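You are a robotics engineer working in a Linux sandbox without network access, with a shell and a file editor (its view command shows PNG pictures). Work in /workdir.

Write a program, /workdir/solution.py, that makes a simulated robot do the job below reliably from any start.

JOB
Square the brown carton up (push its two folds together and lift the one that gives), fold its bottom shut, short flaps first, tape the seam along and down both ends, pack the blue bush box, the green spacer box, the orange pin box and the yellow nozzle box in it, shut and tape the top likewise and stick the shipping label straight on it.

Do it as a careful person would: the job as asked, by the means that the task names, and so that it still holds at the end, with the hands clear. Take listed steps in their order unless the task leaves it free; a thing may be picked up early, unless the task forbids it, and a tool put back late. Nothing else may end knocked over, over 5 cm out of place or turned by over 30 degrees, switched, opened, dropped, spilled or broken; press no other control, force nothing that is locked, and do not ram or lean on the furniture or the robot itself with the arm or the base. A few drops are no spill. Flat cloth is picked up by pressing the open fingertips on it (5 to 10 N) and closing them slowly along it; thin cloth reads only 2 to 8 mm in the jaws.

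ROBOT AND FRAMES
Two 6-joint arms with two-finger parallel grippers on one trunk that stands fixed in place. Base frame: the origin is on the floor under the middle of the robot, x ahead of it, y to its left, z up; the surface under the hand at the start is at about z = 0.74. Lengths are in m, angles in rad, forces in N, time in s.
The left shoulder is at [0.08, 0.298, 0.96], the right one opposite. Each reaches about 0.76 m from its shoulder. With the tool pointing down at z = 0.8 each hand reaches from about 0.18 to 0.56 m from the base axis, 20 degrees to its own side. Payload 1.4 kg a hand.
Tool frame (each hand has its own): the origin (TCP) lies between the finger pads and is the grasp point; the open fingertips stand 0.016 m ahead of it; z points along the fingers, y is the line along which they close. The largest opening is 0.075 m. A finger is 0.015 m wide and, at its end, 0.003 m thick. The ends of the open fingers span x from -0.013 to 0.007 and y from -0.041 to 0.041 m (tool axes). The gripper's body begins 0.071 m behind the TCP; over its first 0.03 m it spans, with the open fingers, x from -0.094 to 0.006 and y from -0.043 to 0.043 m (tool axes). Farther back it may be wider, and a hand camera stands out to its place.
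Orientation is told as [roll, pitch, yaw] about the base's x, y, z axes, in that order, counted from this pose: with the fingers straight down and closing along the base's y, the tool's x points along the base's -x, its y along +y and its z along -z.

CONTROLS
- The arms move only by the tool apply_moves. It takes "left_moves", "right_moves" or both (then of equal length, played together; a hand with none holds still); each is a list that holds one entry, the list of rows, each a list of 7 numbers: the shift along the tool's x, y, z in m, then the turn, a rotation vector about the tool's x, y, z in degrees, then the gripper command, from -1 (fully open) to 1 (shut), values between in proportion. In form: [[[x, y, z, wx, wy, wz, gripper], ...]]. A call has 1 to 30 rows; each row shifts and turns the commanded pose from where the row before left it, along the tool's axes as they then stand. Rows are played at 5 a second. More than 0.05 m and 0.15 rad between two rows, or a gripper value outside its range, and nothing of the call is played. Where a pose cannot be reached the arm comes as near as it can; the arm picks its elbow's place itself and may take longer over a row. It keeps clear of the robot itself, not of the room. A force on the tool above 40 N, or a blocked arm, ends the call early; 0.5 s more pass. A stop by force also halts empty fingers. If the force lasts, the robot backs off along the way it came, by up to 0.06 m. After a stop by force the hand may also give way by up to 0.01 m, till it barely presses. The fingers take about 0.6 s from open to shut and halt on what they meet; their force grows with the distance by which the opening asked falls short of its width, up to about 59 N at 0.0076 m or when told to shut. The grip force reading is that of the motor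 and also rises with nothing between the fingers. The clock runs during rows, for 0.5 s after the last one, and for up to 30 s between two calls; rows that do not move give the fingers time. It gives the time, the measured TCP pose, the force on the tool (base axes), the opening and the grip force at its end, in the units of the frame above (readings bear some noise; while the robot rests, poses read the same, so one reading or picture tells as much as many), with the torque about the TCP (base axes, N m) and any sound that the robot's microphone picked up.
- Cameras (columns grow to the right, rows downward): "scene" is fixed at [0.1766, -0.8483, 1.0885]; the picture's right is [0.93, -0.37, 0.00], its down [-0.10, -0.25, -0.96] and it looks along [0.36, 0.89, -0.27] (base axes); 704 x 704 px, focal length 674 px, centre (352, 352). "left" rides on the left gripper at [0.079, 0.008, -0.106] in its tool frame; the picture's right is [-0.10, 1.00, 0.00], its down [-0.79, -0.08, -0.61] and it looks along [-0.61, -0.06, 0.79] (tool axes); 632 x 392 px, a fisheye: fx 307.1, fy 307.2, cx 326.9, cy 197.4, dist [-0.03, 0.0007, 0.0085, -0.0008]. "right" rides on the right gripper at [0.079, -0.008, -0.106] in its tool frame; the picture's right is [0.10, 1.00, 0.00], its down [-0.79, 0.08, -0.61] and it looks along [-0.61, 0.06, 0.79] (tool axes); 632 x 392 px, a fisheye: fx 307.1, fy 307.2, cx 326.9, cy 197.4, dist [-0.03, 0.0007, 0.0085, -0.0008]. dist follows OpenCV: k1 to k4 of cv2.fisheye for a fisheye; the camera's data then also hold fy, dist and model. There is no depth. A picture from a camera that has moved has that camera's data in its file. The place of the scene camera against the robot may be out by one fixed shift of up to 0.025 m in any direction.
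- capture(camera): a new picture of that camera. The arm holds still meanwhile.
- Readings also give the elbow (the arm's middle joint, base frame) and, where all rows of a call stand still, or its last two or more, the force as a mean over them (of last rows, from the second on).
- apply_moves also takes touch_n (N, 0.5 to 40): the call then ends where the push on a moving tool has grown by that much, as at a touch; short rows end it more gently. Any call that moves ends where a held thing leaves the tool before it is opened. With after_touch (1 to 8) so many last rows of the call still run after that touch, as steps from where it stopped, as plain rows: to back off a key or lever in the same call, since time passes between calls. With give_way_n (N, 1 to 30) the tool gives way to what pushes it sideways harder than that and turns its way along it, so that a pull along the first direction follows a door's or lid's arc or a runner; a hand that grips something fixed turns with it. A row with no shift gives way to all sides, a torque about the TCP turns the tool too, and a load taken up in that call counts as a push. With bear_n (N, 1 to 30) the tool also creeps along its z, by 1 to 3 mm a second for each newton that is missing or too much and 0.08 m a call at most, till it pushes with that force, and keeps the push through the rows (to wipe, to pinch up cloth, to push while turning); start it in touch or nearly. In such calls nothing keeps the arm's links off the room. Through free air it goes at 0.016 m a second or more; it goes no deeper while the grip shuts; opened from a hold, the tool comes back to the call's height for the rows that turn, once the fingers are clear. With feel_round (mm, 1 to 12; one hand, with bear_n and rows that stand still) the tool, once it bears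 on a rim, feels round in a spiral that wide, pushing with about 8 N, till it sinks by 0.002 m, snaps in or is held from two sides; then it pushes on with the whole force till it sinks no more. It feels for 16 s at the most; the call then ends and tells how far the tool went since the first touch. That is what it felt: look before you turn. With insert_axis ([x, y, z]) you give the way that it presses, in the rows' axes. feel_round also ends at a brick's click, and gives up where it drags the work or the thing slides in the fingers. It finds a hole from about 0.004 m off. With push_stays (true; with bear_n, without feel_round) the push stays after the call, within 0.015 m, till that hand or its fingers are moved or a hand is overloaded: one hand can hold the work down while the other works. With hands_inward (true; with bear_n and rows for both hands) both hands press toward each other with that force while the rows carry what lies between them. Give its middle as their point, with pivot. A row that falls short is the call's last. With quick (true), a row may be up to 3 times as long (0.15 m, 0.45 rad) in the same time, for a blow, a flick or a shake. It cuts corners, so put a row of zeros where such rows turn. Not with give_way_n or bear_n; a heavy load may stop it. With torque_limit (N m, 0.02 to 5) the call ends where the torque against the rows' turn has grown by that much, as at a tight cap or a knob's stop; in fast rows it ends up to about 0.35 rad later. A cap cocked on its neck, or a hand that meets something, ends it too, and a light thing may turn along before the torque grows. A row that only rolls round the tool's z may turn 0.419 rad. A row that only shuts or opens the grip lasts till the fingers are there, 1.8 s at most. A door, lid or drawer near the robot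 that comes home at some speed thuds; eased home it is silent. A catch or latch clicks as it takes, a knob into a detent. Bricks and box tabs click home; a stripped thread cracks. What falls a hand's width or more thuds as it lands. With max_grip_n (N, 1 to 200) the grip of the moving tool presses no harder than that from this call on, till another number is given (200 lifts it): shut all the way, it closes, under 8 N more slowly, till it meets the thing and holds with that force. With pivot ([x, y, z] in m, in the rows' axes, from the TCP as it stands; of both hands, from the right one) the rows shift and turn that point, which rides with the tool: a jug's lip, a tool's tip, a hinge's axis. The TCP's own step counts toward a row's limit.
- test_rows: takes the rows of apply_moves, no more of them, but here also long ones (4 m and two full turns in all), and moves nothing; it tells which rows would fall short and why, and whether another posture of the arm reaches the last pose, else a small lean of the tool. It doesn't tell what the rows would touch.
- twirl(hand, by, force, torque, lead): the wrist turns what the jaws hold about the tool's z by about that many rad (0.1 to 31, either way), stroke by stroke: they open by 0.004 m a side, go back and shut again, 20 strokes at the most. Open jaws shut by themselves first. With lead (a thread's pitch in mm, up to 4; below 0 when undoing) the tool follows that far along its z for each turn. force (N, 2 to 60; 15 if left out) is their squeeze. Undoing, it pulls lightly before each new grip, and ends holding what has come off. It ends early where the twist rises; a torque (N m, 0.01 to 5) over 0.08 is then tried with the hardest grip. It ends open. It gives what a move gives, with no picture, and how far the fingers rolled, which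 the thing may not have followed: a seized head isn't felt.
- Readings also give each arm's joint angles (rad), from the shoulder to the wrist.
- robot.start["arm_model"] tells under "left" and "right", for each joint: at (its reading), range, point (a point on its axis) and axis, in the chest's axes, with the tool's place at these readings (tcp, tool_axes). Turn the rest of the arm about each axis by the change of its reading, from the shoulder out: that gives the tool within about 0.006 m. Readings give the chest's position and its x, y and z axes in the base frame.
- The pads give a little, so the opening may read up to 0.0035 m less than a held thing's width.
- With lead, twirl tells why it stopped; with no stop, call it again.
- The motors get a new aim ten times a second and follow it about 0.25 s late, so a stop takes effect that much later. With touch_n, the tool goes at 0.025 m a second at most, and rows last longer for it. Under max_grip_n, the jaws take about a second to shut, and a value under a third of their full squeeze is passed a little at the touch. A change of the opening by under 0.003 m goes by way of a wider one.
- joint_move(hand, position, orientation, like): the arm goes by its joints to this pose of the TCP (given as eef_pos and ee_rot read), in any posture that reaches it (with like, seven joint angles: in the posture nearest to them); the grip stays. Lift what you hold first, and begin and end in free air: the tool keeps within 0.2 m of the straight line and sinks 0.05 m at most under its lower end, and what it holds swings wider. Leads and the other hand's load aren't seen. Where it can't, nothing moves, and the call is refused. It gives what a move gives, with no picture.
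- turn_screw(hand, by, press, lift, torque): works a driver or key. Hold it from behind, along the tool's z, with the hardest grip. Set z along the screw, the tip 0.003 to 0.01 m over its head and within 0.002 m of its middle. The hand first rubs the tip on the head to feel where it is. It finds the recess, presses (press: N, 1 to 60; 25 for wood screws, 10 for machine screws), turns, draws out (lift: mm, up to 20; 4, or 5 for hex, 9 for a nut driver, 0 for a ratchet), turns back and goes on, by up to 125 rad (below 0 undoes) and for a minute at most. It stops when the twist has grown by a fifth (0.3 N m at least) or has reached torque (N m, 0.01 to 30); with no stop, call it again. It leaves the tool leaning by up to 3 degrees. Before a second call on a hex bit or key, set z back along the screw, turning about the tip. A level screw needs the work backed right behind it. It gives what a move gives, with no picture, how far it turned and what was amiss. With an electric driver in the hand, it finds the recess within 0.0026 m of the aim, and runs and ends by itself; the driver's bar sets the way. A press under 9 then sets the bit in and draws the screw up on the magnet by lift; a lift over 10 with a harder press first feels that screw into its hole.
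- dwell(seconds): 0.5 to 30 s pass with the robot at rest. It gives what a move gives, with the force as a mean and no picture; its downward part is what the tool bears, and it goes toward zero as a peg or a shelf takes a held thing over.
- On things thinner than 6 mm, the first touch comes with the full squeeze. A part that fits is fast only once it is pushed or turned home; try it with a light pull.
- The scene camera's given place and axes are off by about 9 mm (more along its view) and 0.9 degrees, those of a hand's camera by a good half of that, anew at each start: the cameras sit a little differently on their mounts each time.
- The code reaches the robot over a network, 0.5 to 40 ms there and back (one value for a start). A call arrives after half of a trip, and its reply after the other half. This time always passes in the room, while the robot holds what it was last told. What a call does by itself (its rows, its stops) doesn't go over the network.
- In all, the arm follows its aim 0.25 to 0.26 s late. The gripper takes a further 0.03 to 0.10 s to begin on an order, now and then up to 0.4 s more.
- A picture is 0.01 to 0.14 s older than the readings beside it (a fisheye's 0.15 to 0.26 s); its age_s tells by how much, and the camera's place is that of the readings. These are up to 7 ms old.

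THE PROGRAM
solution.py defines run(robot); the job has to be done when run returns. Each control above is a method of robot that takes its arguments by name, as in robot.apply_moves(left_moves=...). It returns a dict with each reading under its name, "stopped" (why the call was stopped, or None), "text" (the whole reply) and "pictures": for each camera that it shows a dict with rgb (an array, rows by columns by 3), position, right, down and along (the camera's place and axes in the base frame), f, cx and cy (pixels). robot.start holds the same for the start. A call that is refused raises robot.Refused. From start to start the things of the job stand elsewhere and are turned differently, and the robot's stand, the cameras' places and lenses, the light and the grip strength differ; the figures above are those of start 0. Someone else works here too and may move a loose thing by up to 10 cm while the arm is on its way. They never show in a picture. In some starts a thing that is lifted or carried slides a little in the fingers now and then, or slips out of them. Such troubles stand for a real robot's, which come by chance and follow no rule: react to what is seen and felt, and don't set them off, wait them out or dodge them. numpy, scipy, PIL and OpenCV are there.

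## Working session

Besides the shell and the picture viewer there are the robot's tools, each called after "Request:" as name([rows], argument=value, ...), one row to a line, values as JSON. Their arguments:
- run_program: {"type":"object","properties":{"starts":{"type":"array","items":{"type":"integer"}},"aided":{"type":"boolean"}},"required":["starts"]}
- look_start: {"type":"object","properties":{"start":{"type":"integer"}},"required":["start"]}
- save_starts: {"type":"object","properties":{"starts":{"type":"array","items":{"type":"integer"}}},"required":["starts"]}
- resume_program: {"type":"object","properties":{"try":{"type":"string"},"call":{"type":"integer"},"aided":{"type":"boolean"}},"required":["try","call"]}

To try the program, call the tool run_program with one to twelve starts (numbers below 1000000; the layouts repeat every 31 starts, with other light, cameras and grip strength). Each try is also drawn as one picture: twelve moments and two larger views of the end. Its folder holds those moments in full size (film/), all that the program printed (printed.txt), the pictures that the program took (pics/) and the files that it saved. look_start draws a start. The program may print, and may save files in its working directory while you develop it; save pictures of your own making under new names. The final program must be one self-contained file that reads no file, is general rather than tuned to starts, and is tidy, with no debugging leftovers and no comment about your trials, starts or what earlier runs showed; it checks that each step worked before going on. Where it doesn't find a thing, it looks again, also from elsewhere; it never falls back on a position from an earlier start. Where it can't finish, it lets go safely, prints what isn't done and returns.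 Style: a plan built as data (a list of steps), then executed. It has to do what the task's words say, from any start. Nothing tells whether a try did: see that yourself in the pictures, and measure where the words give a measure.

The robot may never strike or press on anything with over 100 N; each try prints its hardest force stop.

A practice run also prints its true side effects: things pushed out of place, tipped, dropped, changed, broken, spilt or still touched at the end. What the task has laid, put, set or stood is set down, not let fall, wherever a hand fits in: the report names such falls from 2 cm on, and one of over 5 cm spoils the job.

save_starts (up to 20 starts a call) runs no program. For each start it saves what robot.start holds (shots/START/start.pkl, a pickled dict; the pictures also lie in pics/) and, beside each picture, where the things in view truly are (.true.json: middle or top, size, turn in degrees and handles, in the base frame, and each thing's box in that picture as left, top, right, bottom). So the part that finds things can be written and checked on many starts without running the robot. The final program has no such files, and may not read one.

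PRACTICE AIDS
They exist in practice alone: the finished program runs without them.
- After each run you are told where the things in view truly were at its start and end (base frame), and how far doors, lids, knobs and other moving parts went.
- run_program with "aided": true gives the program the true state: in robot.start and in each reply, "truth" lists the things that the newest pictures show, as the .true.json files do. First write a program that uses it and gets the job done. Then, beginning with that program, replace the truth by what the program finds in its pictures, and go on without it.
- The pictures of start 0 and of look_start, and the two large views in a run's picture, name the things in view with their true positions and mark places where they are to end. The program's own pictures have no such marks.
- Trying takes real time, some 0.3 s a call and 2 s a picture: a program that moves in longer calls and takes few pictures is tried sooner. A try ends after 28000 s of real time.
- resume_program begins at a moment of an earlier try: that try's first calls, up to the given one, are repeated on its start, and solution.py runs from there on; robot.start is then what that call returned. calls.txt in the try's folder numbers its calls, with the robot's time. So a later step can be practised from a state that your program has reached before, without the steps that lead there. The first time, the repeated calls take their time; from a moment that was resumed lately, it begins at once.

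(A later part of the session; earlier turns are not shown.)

View /workdir/m1.png

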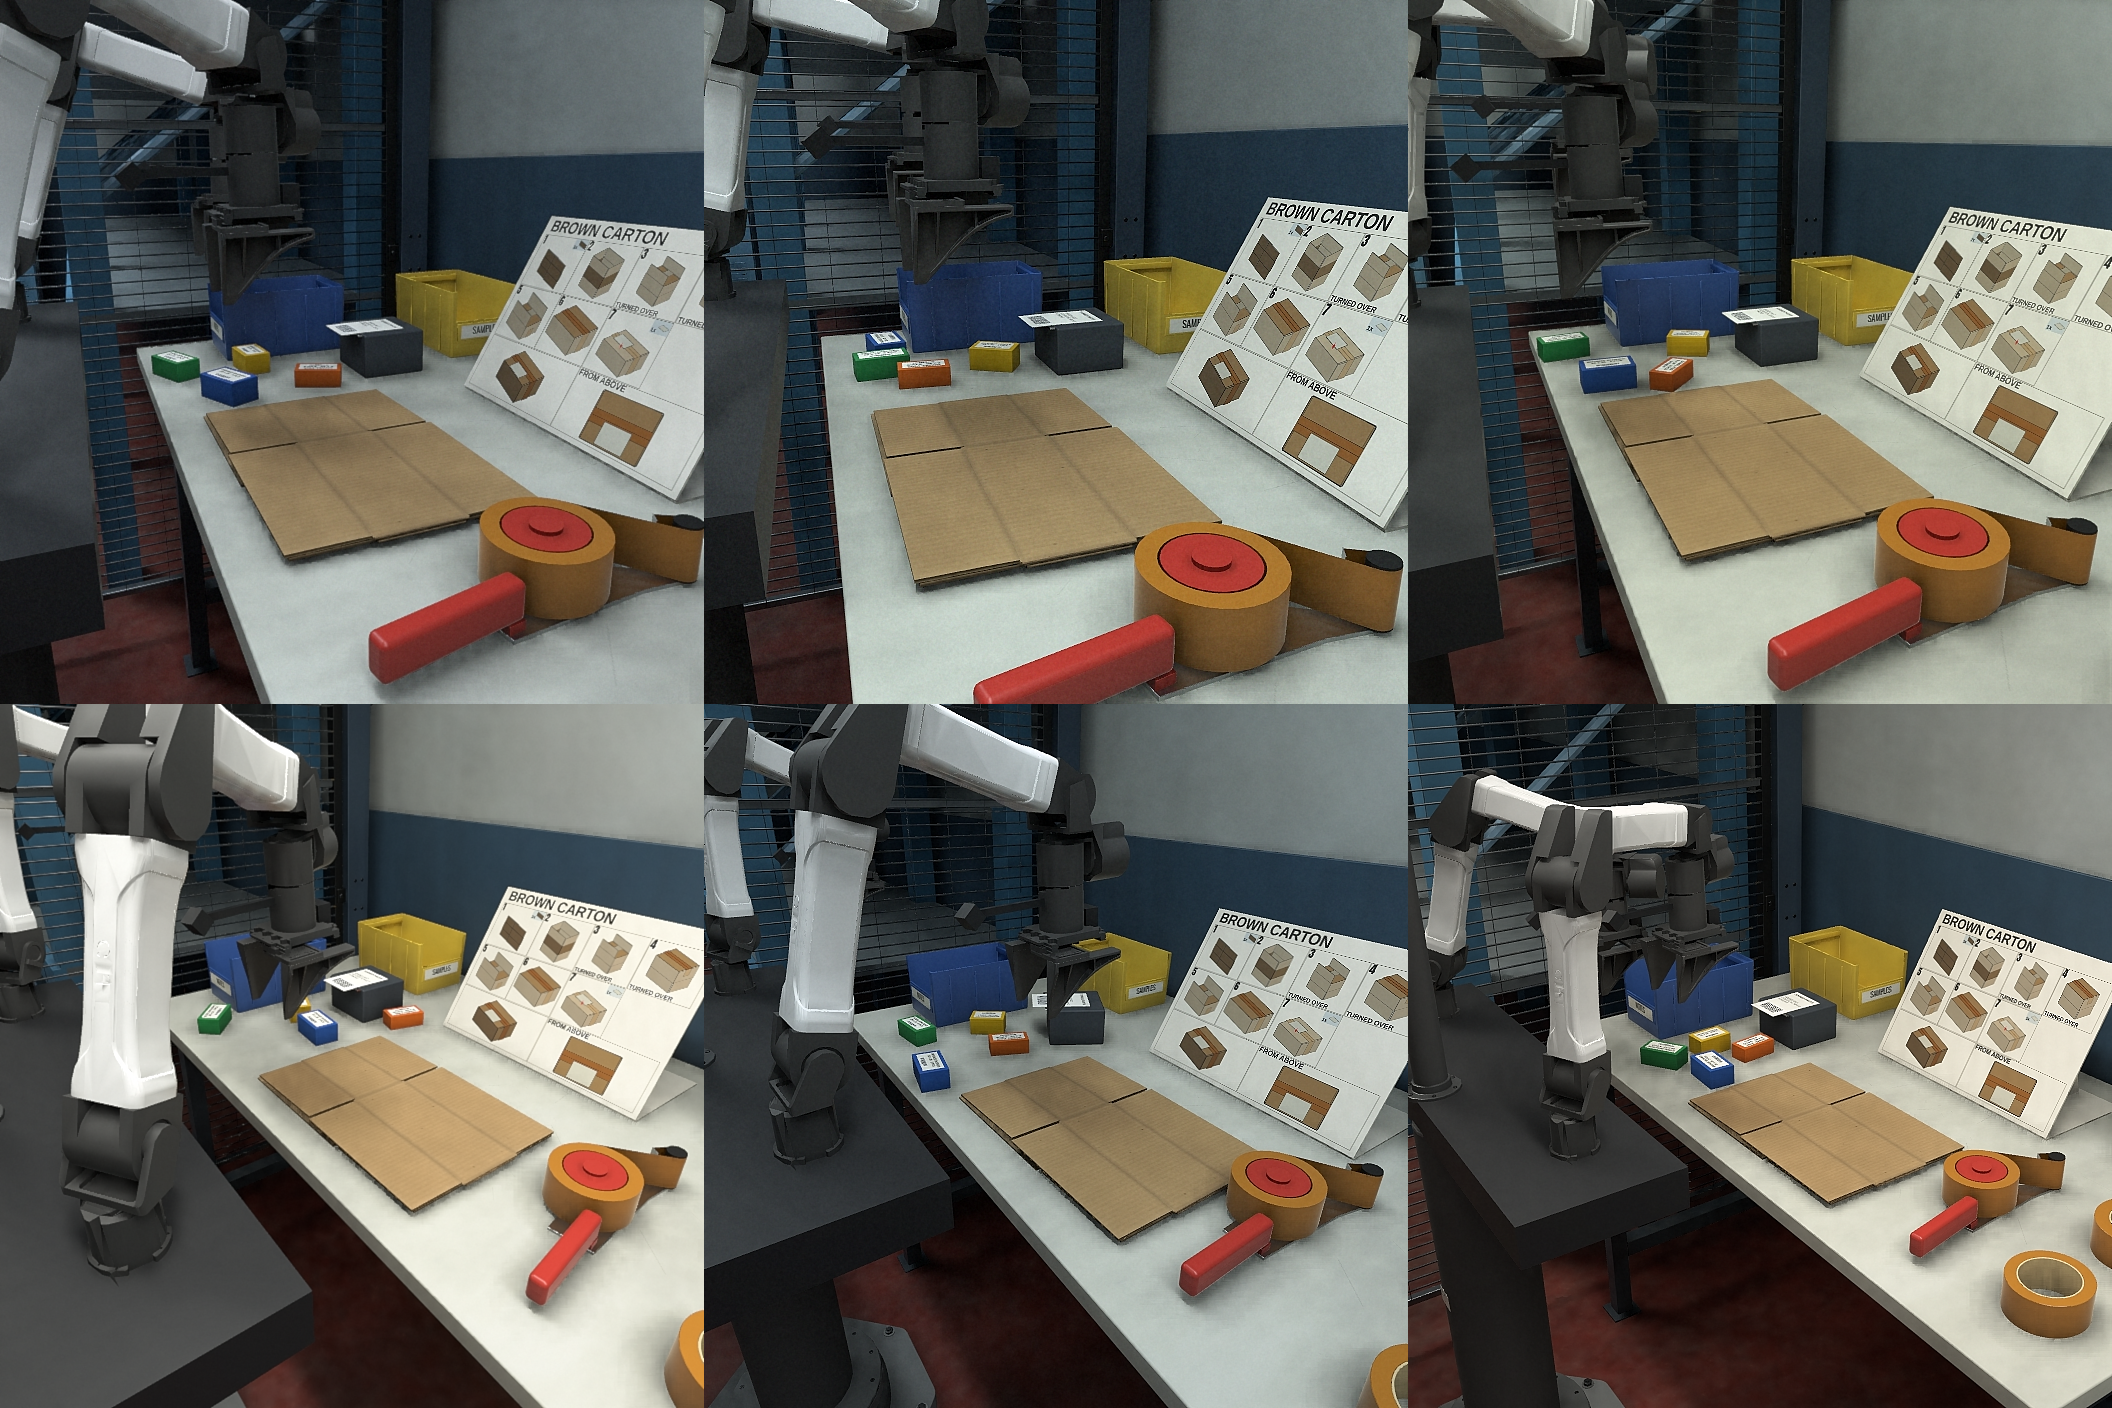

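Request:
save_starts(starts=[12,13,14,15,16,17,18,19,20,21,22,23,24,25,26,27,28,29,30])

```text
shots/12: start.pkl, pics/000_scene.true.json, pics/000_right.true.json, pics/000_left.true.json
shots/13: start.pkl, pics/000_scene.true.json, pics/000_right.true.json, pics/000_left.true.json
shots/14: start.pkl, pics/000_scene.true.json, pics/000_right.true.json, pics/000_left.true.json
shots/15: start.pkl, pics/000_scene.true.json, pics/000_right.true.json, pics/000_left.true.json
shots/16: start.pkl, pics/000_scene.true.json, pics/000_right.true.json, pics/000_left.true.json
shots/17: start.pkl, pics/000_scene.true.json, pics/000_right.true.json, pics/000_left.true.json
shots/18: start.pkl, pics/000_scene.true.json, pics/000_right.true.json, pics/000_left.true.json
shots/19: start.pkl, pics/000_scene.true.json, pics/000_right.true.json, pics/000_left.true.json
shots/20: start.pkl, pics/000_scene.true.json, pics/000_right.true.json, pics/000_left.true.json
shots/21: start.pkl, pics/000_scene.true.json, pics/000_right.true.json, pics/000_left.true.json
shots/22: start.pkl, pics/000_scene.true.json, pics/000_right.true.json, pics/000_left.true.json
shots/23: start.pkl, pics/000_scene.true.json, pics/000_right.true.json, pics/000_left.true.json
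shots/24: start.pkl, pics/000_scene.true.json, pics/000_right.true.json, pics/000_left.true.json
shots/25: start.pkl, pics/000_scene.true.json, pics/000_right.true.json, pics/000_left.true.json
shots/26: start.pkl, pics/000_scene.true.json, pics/000_right.true.json, pics/000_left.true.json
shots/27: start.pkl, pics/000_scene.true.json, pics/000_right.true.json, pics/000_left.true.json
shots/28: start.pkl, pics/000_scene.true.json, pics/000_right.true.json, pics/000_left.true.json
shots/29: start.pkl, pics/000_scene.true.json, pics/000_right.true.json, pics/000_left.true.json
shots/30: start.pkl, pics/000_scene.true.json, pics/000_right.true.json, pics/000_left.true.json
```

```bash
cd /workdir; python3 -c "
import mujoco; print(mujoco.__version__)"; python3 -c "
import json,pickle,numpy as np
from PIL import Image
d=pickle.load(open(f'shots/1/start.pkl','rb'))
im=Image.fromarray(d['pictures']['scene']['rgb'])
a=im.crop((450,180,704,540)).resize((254*3,360*3),Image.LANCZOS)
d=pickle.load(open(f'shots/2/start.pkl','rb'))
im=Image.fromarray(d['pictures']['scene']['rgb'])
b=im.crop((344,344,704,704)).resize((360*3,360*3),Image.LANCZOS)
Image.fromarray(np.hstack([np.array(a),np.array(b)])).save('z.png')
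"
```

```text
3.10.0
```

View /workdir/z.png

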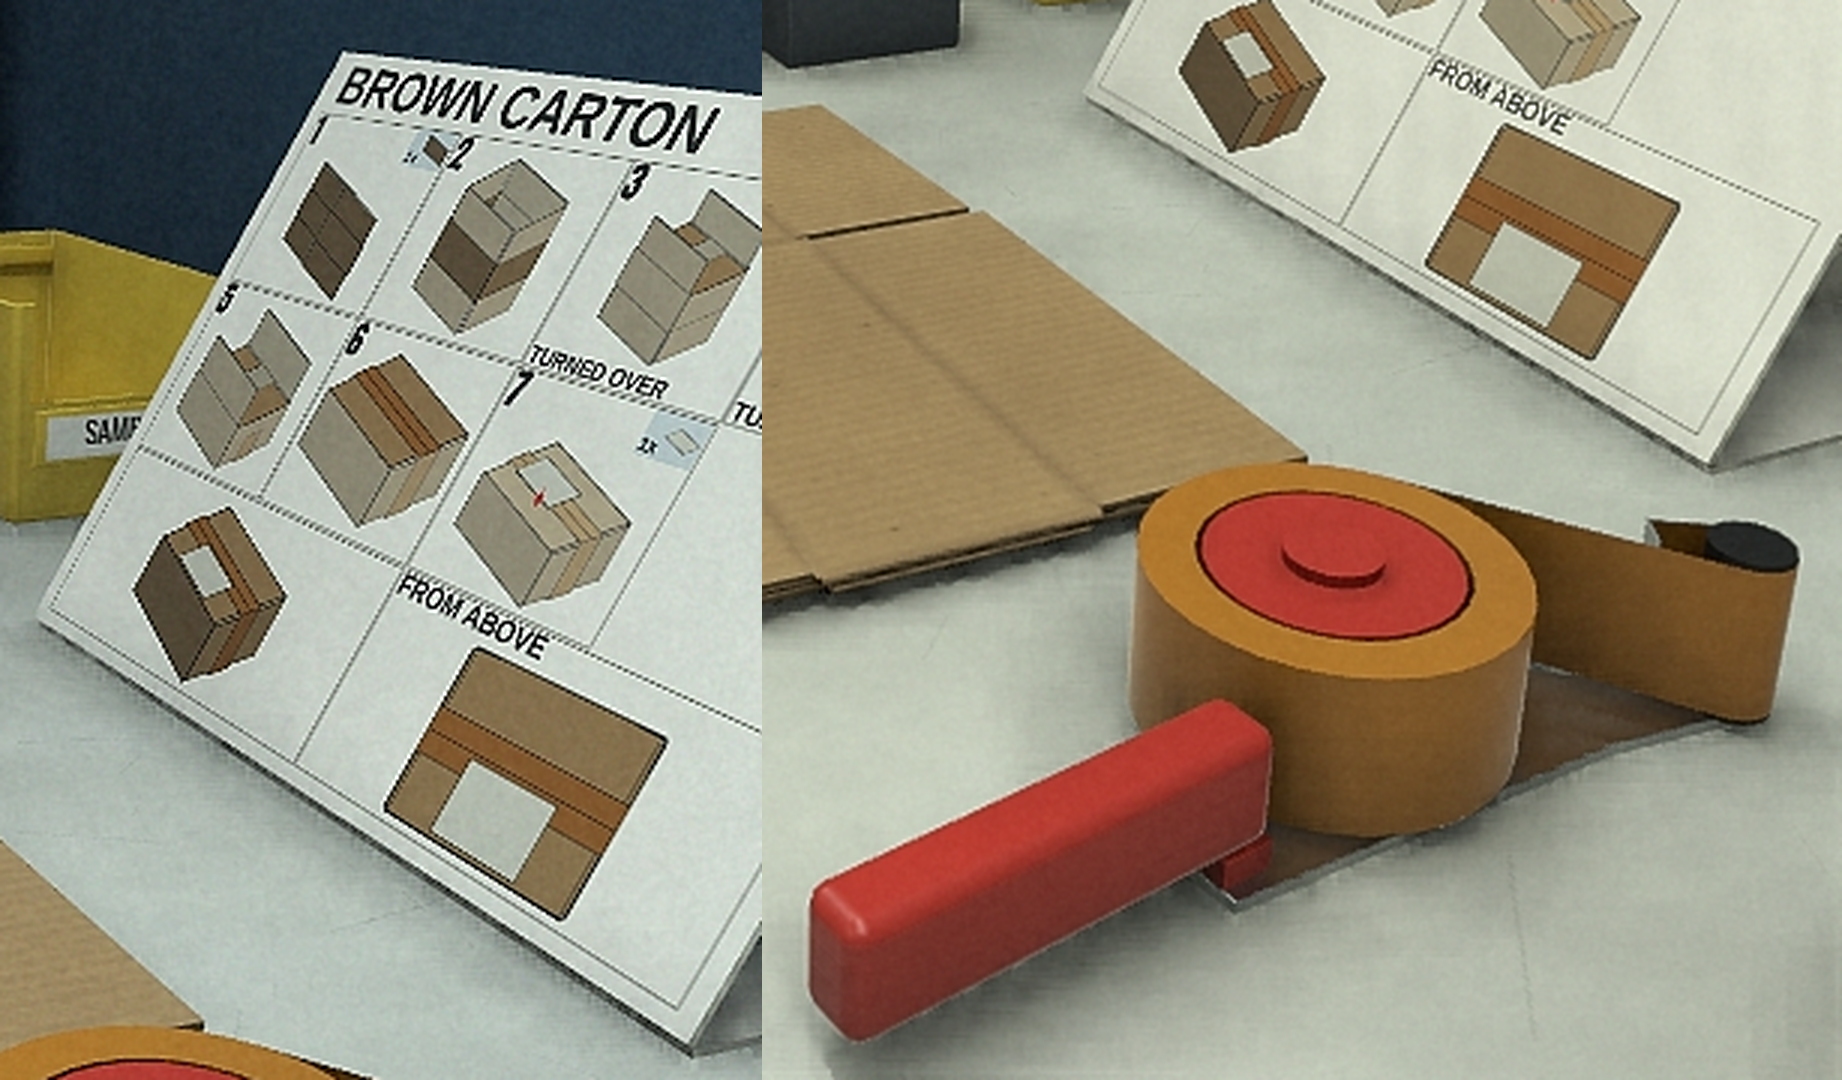

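```bash
cd /workdir; cat > tr.py <<'E'
import json,pickle,numpy as np
def truth(s):
    seen={}
    for c in ['scene','right','left']:
        t=json.load(open(f'shots/{s}/pics/000_{c}.true.json'))
        for k,v in t.items():
            if isinstance(v,list):
                for x in v: seen[x['name']]=x
    return seen
def start(s): return pickle.load(open(f'shots/{s}/start.pkl','rb'))
E
python3 -c "
from tr import *
names={}
for s in range(31):
    T=truth(s); d=start(s)
    for n,x in T.items(): names.setdefault(n,[]).append((s,x))
    f=lambda n:('%.2f,%.2f,%4d'%(*T[n].get('centre',T[n].get('top'))[:2],T[n].get('yaw',0)) if n in T else '-')
    print(s,'cam',np.round(d['pictures']['scene']['position'],2),'|',' | '.join(f(n) for n in ['brown carton inside','blue bush box','green spacer box','orange pin box','yellow nozzle box','shipping label']))
for n,v in names.items():
    print(n,len(v), v[0] if 'carton' not in n and ' box' not in n else '')
"
```

```text
0 cam [ 0.18 -0.85  1.09] | 0.41,-0.04, -90 | 0.37,0.14,-154 | 0.31,0.30,-155 | 0.52,0.15,  67 | 0.43,0.28,-174 | 0.62,0.20, -90
1 cam [ 0.19 -0.89  1.08] | 0.35,-0.10, -90 | 0.31,0.27,   6 | 0.29,0.20, -87 | 0.35,0.13,  84 | 0.47,0.17,-122 | 0.57,0.15, -90
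2 cam [ 0.15 -0.84  1.12] | 0.41,-0.04, -90 | 0.34,0.15, -93 | 0.30,0.33,  97 | 0.44,0.13, 138 | 0.51,0.27,  64 | 0.62,0.20, -90
3 cam [ 0.01 -0.68  1.25] | 0.46,-0.04, -90 | 0.54,0.15, 175 | 0.39,0.31, -42 | 0.71,0.10,  75 | 0.56,0.26, -22 | 0.67,0.20, -90
4 cam [-0.01 -0.87  1.21] | 0.41,-0.22, -89 | 0.30,-0.02, 168 | 0.35,0.17,-174 | 0.48,0.02,  68 | 0.49,0.12,  55 | 0.61,0.03,-120
5 cam [-0.36 -1.41  1.53] | 0.46,-0.20, -90 | 0.45,-0.02,  -3 | 0.41,0.10,  31 | 0.57,0.03,  97 | 0.52,0.10, -87 | 0.67,0.06, -90
6 cam [ 0.08 -1.36  1.15] | 0.32,-0.21, -80 | 0.36,-0.01,  14 | 0.39,0.12,  90 | 0.43,-0.01,   5 | 0.50,0.13,  -3 | 0.61,-0.02, -63
7 cam [ 0.09 -1.28  1.33] | 0.50,-0.17,-118 | 0.32,-0.01, -10 | 0.36,0.12, -48 | 0.45,-0.00, 106 | 0.48,0.09, 115 | 0.64,0.06,-103
8 cam [-0.17 -1.15  1.29] | 0.39,-0.16, -88 | 0.33,0.04,  89 | 0.32,0.17,-171 | 0.48,0.08,  73 | 0.47,0.17,  50 | 0.62,0.06, -71
9 cam [ 0.09 -0.79  1.24] | 0.41,-0.13, -81 | 0.31,0.11,-116 | 0.39,0.21, -64 | 0.43,0.10, 122 | 0.32,0.30,  18 | 0.66,0.08, -89
10 cam [ 0.26 -0.97  1.12] | 0.35,-0.20, -90 | 0.36,-0.04,  90 | 0.29,0.18,  19 | 0.56,-0.09,  -2 | 0.47,0.12, -47 | 0.57,0.06, -90
11 cam [ 0.15 -0.77  1.15] | 0.45,-0.03,-100 | 0.41,0.17, 127 | 0.31,0.17,-178 | 0.34,0.33, -15 | 0.50,0.27, 167 | 0.61,0.22, -95
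12 cam [ 0.24 -0.92  1.15] | 0.41,-0.14, -90 | 0.34,0.03, -22 | 0.32,0.20,  44 | 0.53,0.03,-170 | 0.46,0.12, -87 | 0.62,0.10, -90
13 cam [ 0.07 -0.92  1.3 ] | 0.32,-0.21, -68 | 0.35,0.02, 170 | 0.28,0.17,-145 | 0.63,-0.10,  76 | 0.38,0.14,  77 | 0.50,0.08, -73
14 cam [-0.49 -1.91  1.54] | 0.38,-0.14, -89 | 0.47,0.15, -14 | 0.35,0.15, -68 | 0.39,0.06, 106 | 0.68,-0.02,-102 | 0.64,0.12, -62
15 cam [ 0.06 -0.88  1.24] | 0.39,-0.20,-103 | 0.35,-0.01,-120 | 0.33,0.18, 149 | 0.47,-0.02,-163 | 0.46,0.12, -89 | 0.63,0.05,-123
16 cam [ 0.28 -0.99  1.26] | 0.46,-0.17,-118 | 0.38,0.02, 163 | 0.34,0.12,-125 | 0.48,0.01,  15 | 0.55,0.11, -72 | 0.65,0.08, -80
17 cam [ 0.14 -1.25  1.16] | 0.41,-0.21, -62 | 0.32,0.01, -47 | 0.34,0.11,-100 | 0.43,0.05,-172 | 0.63,-0.11,  93 | 0.55,0.05, -77
18 cam [-0.08 -1.25  1.11] | 0.54,-0.18,-121 | 0.39,-0.05, 119 | 0.39,0.12, 171 | 0.48,0.01,-160 | 0.58,0.02,  91 | 0.68,0.11, -94
19 cam [-0.46 -1.47  1.19] | 0.45,-0.23, -94 | 0.33,-0.01, -53 | 0.38,0.10, -25 | 0.45,-0.01,  79 | 0.52,0.09,  22 | 0.61,0.01, -97
20 cam [ 0.14 -0.82  1.25] | 0.37,-0.15, -98 | 0.32,0.04,  54 | 0.37,0.16,  10 | 0.45,0.05,-117 | 0.49,0.18,   6 | 0.67,0.10, -93
21 cam [ 0.03 -1.19  1.38] | 0.35,-0.14, -90 | 0.30,0.04, -76 | 0.26,0.23, -19 | 0.46,0.06,  89 | 0.41,0.18,-146 | 0.57,0.10, -90
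22 cam [-0.24 -1.13  1.22] | 0.43,-0.21, -79 | 0.43,0.24, 151 | 0.57,0.01, 175 | 0.56,0.13, 170 | 0.74,-0.05,  84 | 0.73,0.08, -96
23 cam [ 0.05 -0.73  1.2 ] | 0.44,-0.12, -69 | 0.39,0.10,  24 | 0.48,0.23, 111 | 0.50,0.12, -62 | 0.60,0.19, -23 | 0.72,0.12, -78
24 cam [ 0.01 -0.84  1.13] | 0.46,-0.24, -68 | 0.44,0.02,  77 | 0.44,0.18, 103 | 0.72,-0.06, -64 | 0.56,-0.01, -81 | 0.74,0.09,-119
25 cam [ 0.11 -1.15  1.34] | 0.41,-0.10, -90 | 0.47,0.17,  85 | 0.34,0.10, 144 | 0.49,0.06, -78 | 0.31,0.28,-106 | 0.62,0.15, -90
26 cam [-0.03 -0.83  1.18] | 0.44,-0.22, -75 | 0.46,0.00, 176 | 0.43,0.17, -56 | 0.63,-0.02,  93 | 0.60,0.11, 130 | 0.75,0.05, -97
27 cam [-0.21 -1.16  1.19] | 0.45,-0.14, -98 | 0.28,0.08,-174 | 0.27,0.26, -12 | 0.45,0.05, -95 | 0.49,0.16,  65 | 0.60,0.07, -77
28 cam [ 0.18 -1.24  1.16] | 0.36,-0.14, -78 | 0.45,0.08, 123 | 0.39,0.24,  25 | 0.57,0.11,-116 | 0.49,0.21, 154 | 0.70,0.16, -73
29 cam [-0.05 -0.8   1.25] | 0.40,-0.22, -89 | 0.38,-0.01, 111 | 0.39,0.14, -17 | 0.73,-0.05, -53 | 0.51,0.02, -34 | 0.65,0.11,-101
30 cam [ 0.03 -0.87  1.17] | 0.39,-0.20, -80 | 0.37,0.04, -40 | 0.50,0.01,  61 | 0.59,-0.02, 180 | 0.51,0.10,-166 | 0.71,0.07, -69
brown carton 25 
blue bush box 31 
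brown carton inside 31 
green spacer box 31 
orange pin box 31 
yellow nozzle box 31 
shipping label 31 (0, {'name': 'shipping label', 'centre': [0.62, 0.205, 0.815], 'size': [0.076, 0.114, 0.0], 'yaw': -90.0, 'tilt': 0, 'foot_top_z': [0.814, 0.816], 'box': [267, 265, 331, 317]})
brown carton front bottom flap 31 
brown carton left bottom flap 31 
brown carton back bottom flap 31 
brown carton left wall 31 
brown carton right bottom flap 31 
brown carton back wall 31 
notes bin 13 (0, {'name': 'notes bin', 'centre': [0.52, 0.415, 0.802], 'size': [0.15, 0.235, 0.125], 'yaw': -90.0, 'tilt': 0, 'foot_top_z': [0.74, 0.865], 'handles': [[0.406, 0.415, 0.805]], 'box': [389, 111, 565, 324]})
brown carton right wall 25 
brown carton left top flap 27 
brown carton front top flap 25 
label feeder 2 (7, {'name': 'label feeder', 'centre': [0.667, 0.056, 0.777], 'size': [0.12, 0.118, 0.075], 'yaw': -103.0, 'tilt': 0, 'foot_top_z': [0.74, 0.815], 'box': [298, 247, 386, 324]})
brown carton back top flap 6 
brown carton right top flap 1 
```

View /workdir/m2.png

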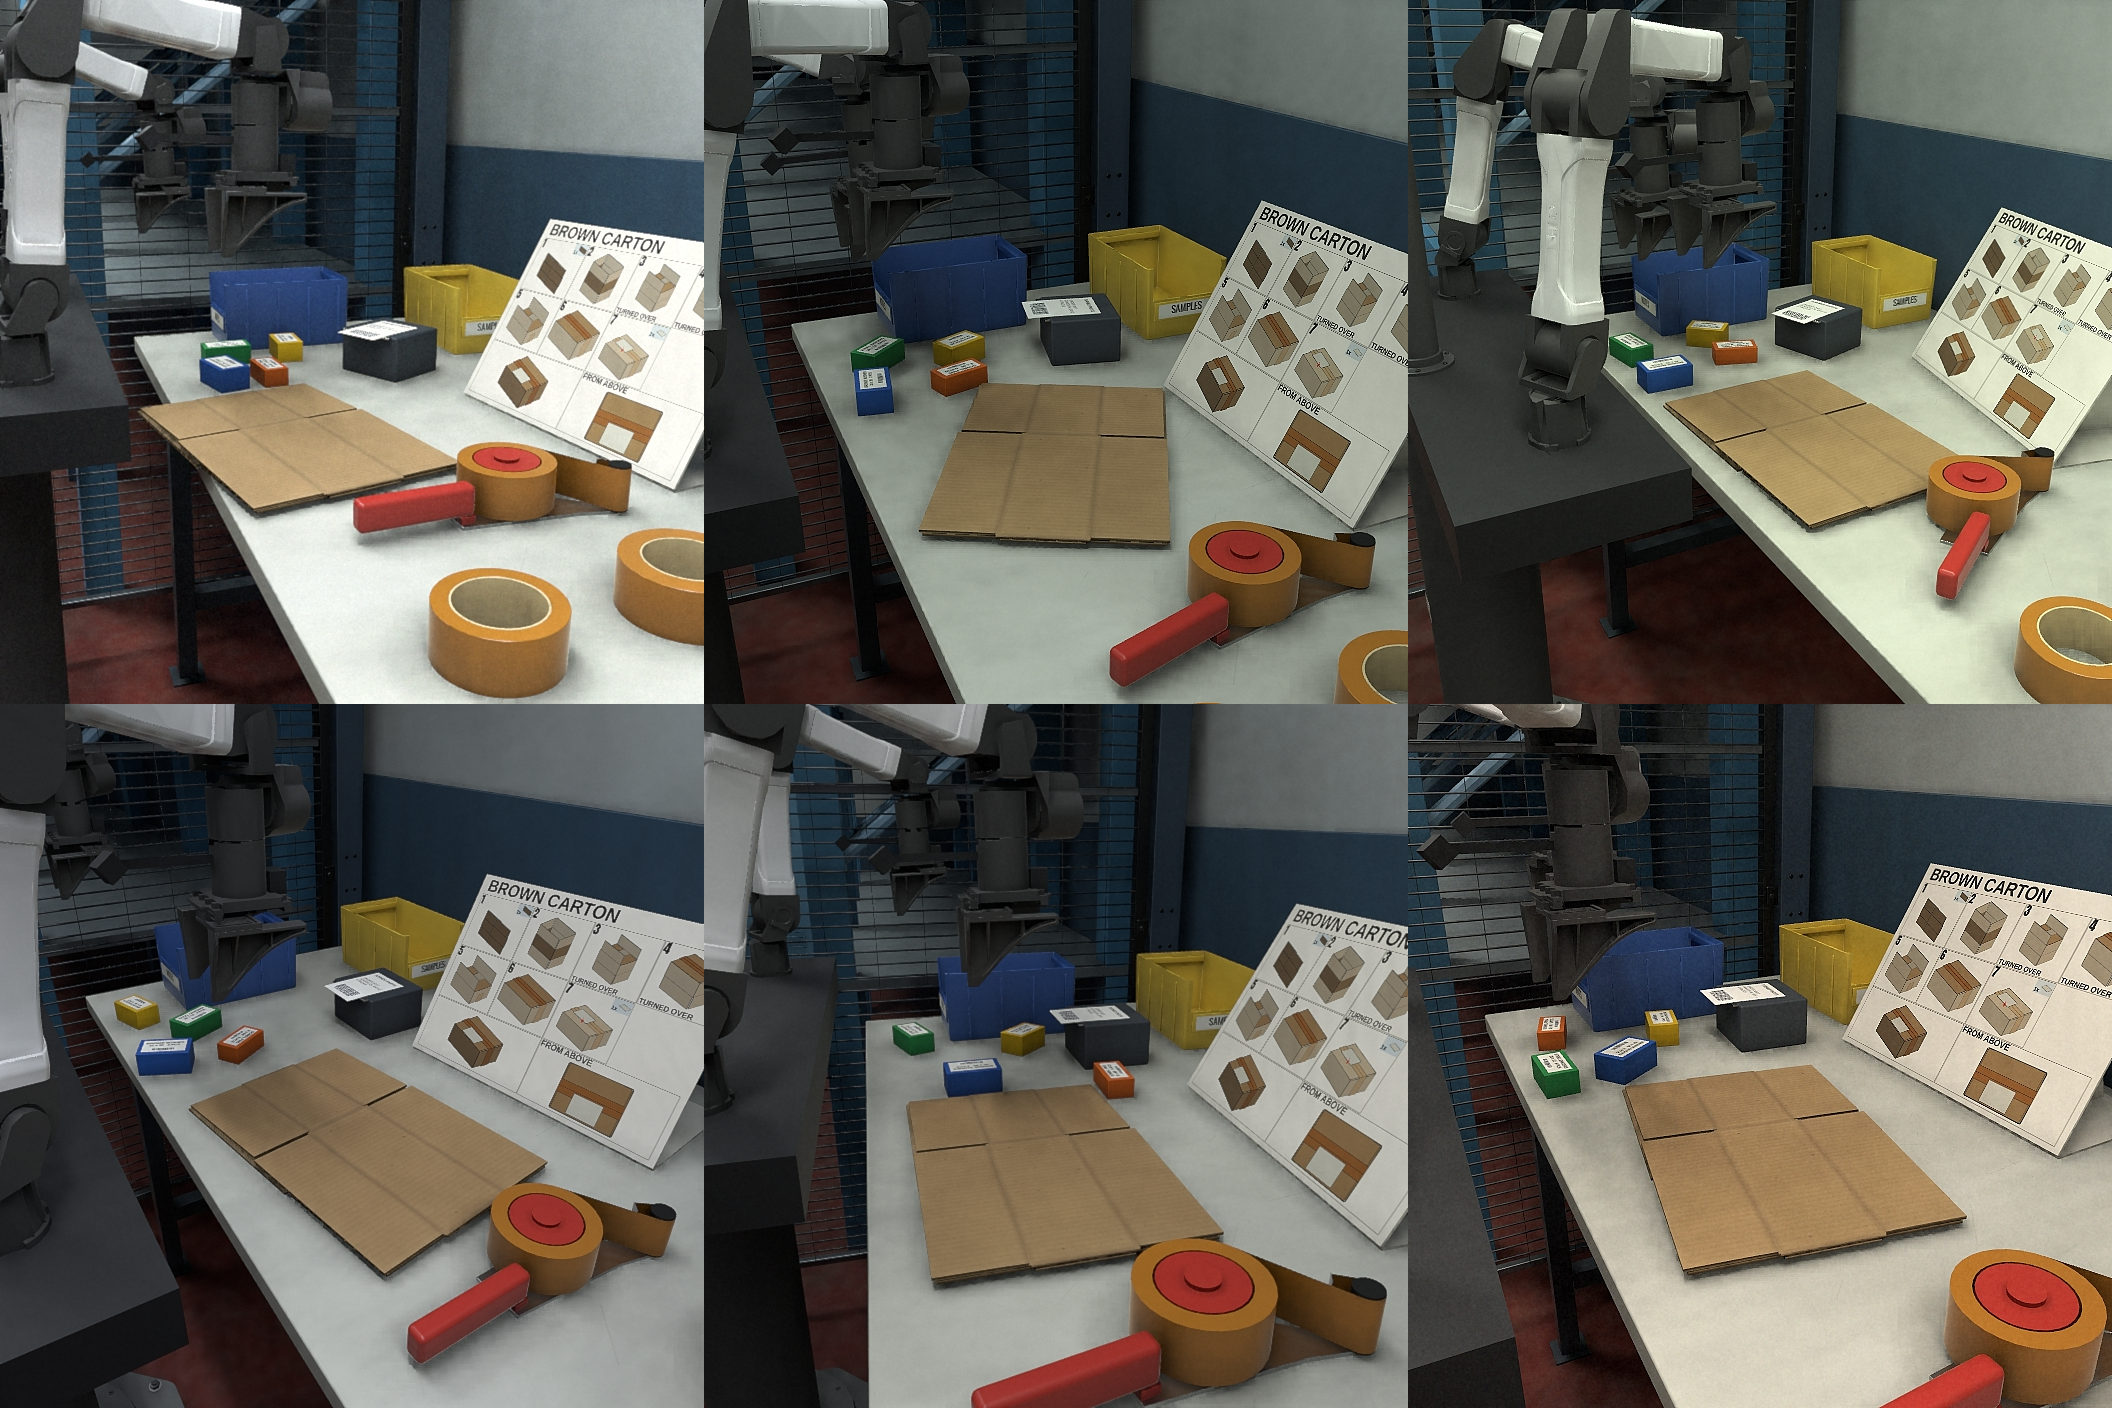

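```bash
cd /workdir; cat > kin0.py <<'E'
import numpy as np
from scipy.spatial.transform import Rotation as Rot
from tr import *
np.set_printoptions(precision=4,suppress=True,linewidth=160)
for s in [0,3,7]:
  m=start(s)['arm_model']
  for h in ['left','right']:
    a=m[h]; P=np.array(a['point']); A=np.array(a['axis']); R=np.array(a['tool_axes']).T; t=np.array(a['tcp']); q=np.array(a['at'])
    # wrist intersection
    x=np.linalg.lstsq(np.c_[A[5],-A[6]],P[6]-P[5],rcond=None)[0]; W=P[5]+x[0]*A[5]
    rad=(W-P[0])*[1,1,0]; rad/=np.linalg.norm(rad)
    ang=lambda v:np.arctan2(v[2],v@rad)
    a1=ang(P[3]-P[1]);a2=ang(P[4]-P[3]);a3=ang(W-P[4])
    print(h,'W in tool',R.T@(W-t),'L',[round(np.linalg.norm(v),4) for v in [P[3]-P[1],P[4]-P[3],W-P[4]]],'sh',(P[1]-P[0])@rad,'az',np.arctan2(rad[1],rad[0]).round(4),q[0],'offs',np.array([a1+q[1],(a1-a2)-q[3],(a2-a3)-q[4]]))
E
python3 kin0.py
cat > solution.py <<'E'
import numpy as np, os, sys, time
def run(robot):
    print(os.getcwd(), sys.path[:3], os.path.exists('/workdir/tr.py'))
    def show(r,h='right'):
        print(r['t'],r[h+'_eef_pos'],r[h+'_ee_rot'],r[h+'_contact_force'],r[h+'_joint angles'],r['stopped'],list(r['pictures']), round(time.time()-t0,2))
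    t0=time.time()
    show(robot.start)
    z=[0,0,0,0,0,0,-1]
    r=robot.apply_moves(right_moves=[[z]]); show(r); print(r['text'])
    for i in range(3):
        r=robot.apply_moves(right_moves=[[[0,-.03,0,0,0,0,-1]]*4]); show(r)
    for i in range(3):
        r=robot.apply_moves(right_moves=[[z]]); show(r)
    for i in range(6):
        r=robot.apply_moves(right_moves=[[[0,0,0.002,0,0,0,-1]]]); show(r)
    for i in range(6):
        r=robot.apply_moves(right_moves=[[[0,0,-0.002,0,0,0,-1]]]); show(r)
    for i in range(6):
        r=robot.apply_moves(right_moves=[[[0,0.002,0,0,0,0,-1]]]); show(r)
    r=robot.apply_moves(right_moves=[[[-.03,-.02,0,0,0,0,-1]]*5]); show(r)
    r=robot.capture(camera='right'); print(r.keys(), r['text'], time.time()-t0)
    print(r.get('truth'))
    r=robot.test_rows(right_moves=[[[-.3,0,0,0,0,0,-1]]]); print(r)
    r=robot.apply_moves(right_moves=[[z]*30]); show(r)
    r=robot.capture(camera='scene'); print(time.time()-t0)
E
```

```text
left W in tool [-0.0441  0.     -0.1663] L [np.float64(0.264), np.float64(0.2522), np.float64(0.074)] sh 0.02000024469611174 az -0.1009 0.10088 offs [ 1.5709 -0.2397  0.2391]
right W in tool [-0.044   0.     -0.1663] L [np.float64(0.264), np.float64(0.2522), np.float64(0.074)] sh 0.019998455700366957 az 0.5984 0.59847 offs [ 1.5709 -0.24    0.2393]
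left W in tool [-0.044  -0.0001 -0.1663] L [np.float64(0.264), np.float64(0.2523), np.float64(0.074)] sh 0.019948178120289258 az 0.6974 -0.69761 offs [ 1.5706 -0.2405  0.2411]
right W in tool [-0.044  -0.     -0.1663] L [np.float64(0.264), np.float64(0.2523), np.float64(0.0741)] sh 0.02002497854810911 az 0.5928 0.59289 offs [ 1.571  -0.2399  0.2409]
left W in tool [-0.0441 -0.     -0.1663] L [np.float64(0.264), np.float64(0.2522), np.float64(0.0741)] sh 0.02004192046380495 az -0.6276 0.62762 offs [ 1.5709 -0.24    0.2392]
right W in tool [-0.044   0.     -0.1663] L [np.float64(0.264), np.float64(0.2522), np.float64(0.074)] sh 0.020047931278473957 az 0.4983 0.49829 offs [ 1.571  -0.2397  0.2395]
```

Request:
run_program(starts=[0], aided=true)

```text
start 0: the program ran to its end; ended at 28 s after 30 calls; force stops 0; side effects: none; picture: runs/003_start0/film.png
truly, at the start (base frame, m): brown carton middle [0.45, -0.045, 0.742], turned -90.0 degrees; blue bush box middle [0.367, 0.144, 0.759], turned -154.0 degrees; brown carton inside top [0.405, -0.045, 0.828], turned -90.0 degrees; green spacer box middle [0.307, 0.296, 0.757], turned -155.0 degrees; orange pin box middle [0.516, 0.154, 0.755], turned 67.0 degrees; yellow nozzle box middle [0.435, 0.281, 0.758], turned -174.0 degrees; shipping label middle [0.62, 0.205, 0.815], turned -90.0 degrees; brown carton front bottom flap middle [0.356, -0.045, 0.742], turned to 0.0 degrees (shut 90.0, open 0.0); brown carton left bottom flap middle [0.36, -0.01, 0.749], turned to 0.0 degrees (shut 90.0, open 0.0); brown carton back bottom flap middle [0.356, -0.215, 0.752], turned to 0.0 degrees (shut 90.0, open 0.0); brown carton left wall middle [0.45, -0.01, 0.749], turned to 2.0 degrees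 (shut 90.0, open 0.0); brown carton right bottom flap middle [0.36, -0.25, 0.745], turned to -0.0 degrees (shut 90.0, open 0.0); brown carton back wall middle [0.45, -0.215, 0.752], turned to 178.0 degrees (shut 90.0, open 0.0); notes bin middle [0.52, 0.415, 0.802], turned -90.0 degrees; brown carton right wall middle [0.45, -0.25, 0.745], turned to 2.0 degrees (shut 90.0, open 0.0); brown carton left top flap middle [0.54, -0.01, 0.749], turned to 0.0 degrees (shut 90.0, open 0.0)
truly, at the end (base frame, m): brown carton middle [0.45, -0.045, 0.742], turned -90.0 degrees; blue bush box middle [0.367, 0.144, 0.759], turned -154.0 degrees; brown carton inside top [0.405, -0.045, 0.828], turned -90.0 degrees; green spacer box middle [0.307, 0.296, 0.757], turned -155.0 degrees; orange pin box middle [0.516, 0.154, 0.755], turned 67.0 degrees; yellow nozzle box middle [0.435, 0.281, 0.758], turned -174.0 degrees; shipping label middle [0.62, 0.205, 0.815], turned -90.0 degrees; red tape gun middle [0.474, -0.456, 0.769], turned 10.0 degrees; small parcel tape roll middle [0.4, -0.66, 0.764], turned -90.0 degrees; notes bin middle [0.52, 0.415, 0.802], turned -90.0 degrees; large parcel tape roll middle [0.59, -0.65, 0.764], turned -90.0 degrees; brown carton right wall middle [0.45, -0.25, 0.745], turned to 2.0 degrees (shut 90.0, open 0.0); brown carton right bottom flap middle [0.36, -0.25, 0.745], turned to -0.0 degrees (shut 90.0, open 0.0); label feeder middle [0.646, 0.205, 0.777], turned -90.0 degrees; brown carton left bottom flap middle [0.36, -0.01, 0.749], turned to 0.0 degrees (shut 90.0, open 0.0); brown carton right top flap middle [0.54, -0.25, 0.745], turned to -0.0 degrees (shut 90.0, open 0.0)
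truly, parts that move: brown carton front bottom flap turns from 90 (shut) to 0 (open) degrees: 0 at the start, 0 to 0 on the way, 0 at the end; brown carton left bottom flap turns from 90 (shut) to 0 (open) degrees: 0 at the start, 0 to 0 on the way, 0 at the end; brown carton back bottom flap turns from 90 (shut) to 0 (open) degrees: 0 at the start, 0 to 0 on the way, 0 at the end; brown carton left wall turns from 90 (shut) to 0 (open) degrees: 2 at the start, 2 to 2 on the way, 2 at the end; brown carton right bottom flap turns from 90 (shut) to 0 (open) degrees: -0 at the start, -0 to -0 on the way, -0 at the end; brown carton back wall turns from 90 (shut) to 0 (open) degrees: 178 at the start, 178 to 178 on the way, 178 at the end; brown carton right wall turns from 90 (shut) to 0 (open) degrees: 2 at the start, 2 to 2 on the way, 2 at the end; brown carton left top flap turns from 90 (shut) to 0 (open) degrees: 0 at the start, 0 to 0 on the way, 0 at the end
ton inside', 'top': [0.405, -0.045, 0.828], 'size': [0.228, 0.158], 'yaw': -90.0}, {'name': 'green spacer box', 'centre': [0.307, 0.296, 0.757], 'size': [0.045, 0.08, 0.034], 'yaw': -155.0, 'tilt': 0, 'foot_top_z': [0.74, 0.774]}, {'name': 'orange pin box', 'centre': [0.516, 0.154, 0.755], 'size': [0.04, 0.075, 0.03], 'yaw': 67.0, 'tilt': 0, 'foot_top_z': [0.74, 0.77]}, {'name': 'yellow nozzle box', 'centre': [0.435, 0.281, 0.758], 'size': [0.045, 0.07, 0.036], 'yaw': -174.0, 'tilt': 0, 'foot_top_z': [0.74, 0.776]}, {'name': 'shipping label', 'centre': [0.62, 0.205, 0.815], 'size': [0.076, 0.114, 0.0], 'yaw': -90.0, 'tilt': 0, 'foot_top_z': [0.814, 0.816]}, {'name': 'red tape gun', 'centre': [0.474, -0.456, 0.769], 'size': [0.307, 0.125, 0.058], 'yaw': 10.0, 'tilt': 0, 'foot_top_z': [0.74, 0.798], 'handles':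 [[0.385, -0.489, 0.769]]}, {'name': 'small parcel tape roll', 'centre': [0.4, -0.66, 0.764], 'size': [0.11, 0.11, 0.048], 'yaw': -90.0, 'tilt': 0, 'foot_top_z': [0.74, 0.788]}, {'name': 'notes bin', 'centre': [0.52, 0.415, 0.802], 'size': [0.15, 0.235, 0.125], 'yaw': -90.0, 'tilt': 0, 'foot_top_z': [0.74, 0.865], 'handles': [[0.406, 0.415, 0.805]]}, {'name': 'large parcel tape roll', 'centre': [0.59, -0.65, 0.764], 'size': [0.118, 0.118, 0.048], 'yaw': -90.0, 'tilt': 0, 'foot_top_z': [0.74, 0.788]}, {'name': 'brown carton right wall', 'centre': [0.45, -0.25, 0.745], 'moves': 'turns', 'axis': [-1.0, 0.0, 0.0], 'pivot': [0.45, -0.165, 0.743], 'now': 2.0, 'shut_open': [90.0, 0.0]}, {'name': 'brown carton right bottom flap', 'centre': [0.36, -0.25, 0.745], 'handles': [[0.325, -0.223, 0.744]], 'moves': 'turns', 'axis': [0.0, 1.0, -0.03], 'pivot': [0.403, -0.25, 0.745], 'now': -0.0, 'shut_open': [90.0, 0.0]}, {'name': 'label feeder', 'centre': [0.646, 0.205, 0.777], 'size': [0.12, 0.118, 0.075], 'yaw': -90.0, 'tilt': 0, 'foot_top_z': [0.74, 0.815]}, {'name': 'brown carton left bottom flap', 'centre': [0.36, -0.01, 0.749], 'handles': [[0.325, -0.037, 0.75]], 'moves': 'turns', 'axis': [0.0, -1.0, 0.03], 'pivot': [0.403, -0.01, 0.749], 'now': 0.0, 'shut_open': [90.0, 0.0]}, {'name': 'brown carton right top flap', 'centre': [0.54, -0.25, 0.745], 'handles': [[0.575, -0.25, 0.745]], 'moves': 'turns', 'axis': [0.0, -1.0, 0.03], 'pivot': [0.497, -0.25, 0.745], 'now': -0.0, 'shut_open': [90.0, 0.0]}], 'pictures': {}}
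28.1 [0.4227, -0.5085, 0.9564] [-0.007, 0.0, 0.002] [1.3, -0.2, 0.5] [-0.471, 0.801, 0.0, 0.798, 1.541, 1.578, -0.473] None [] 34.63
35.907177686691284
```

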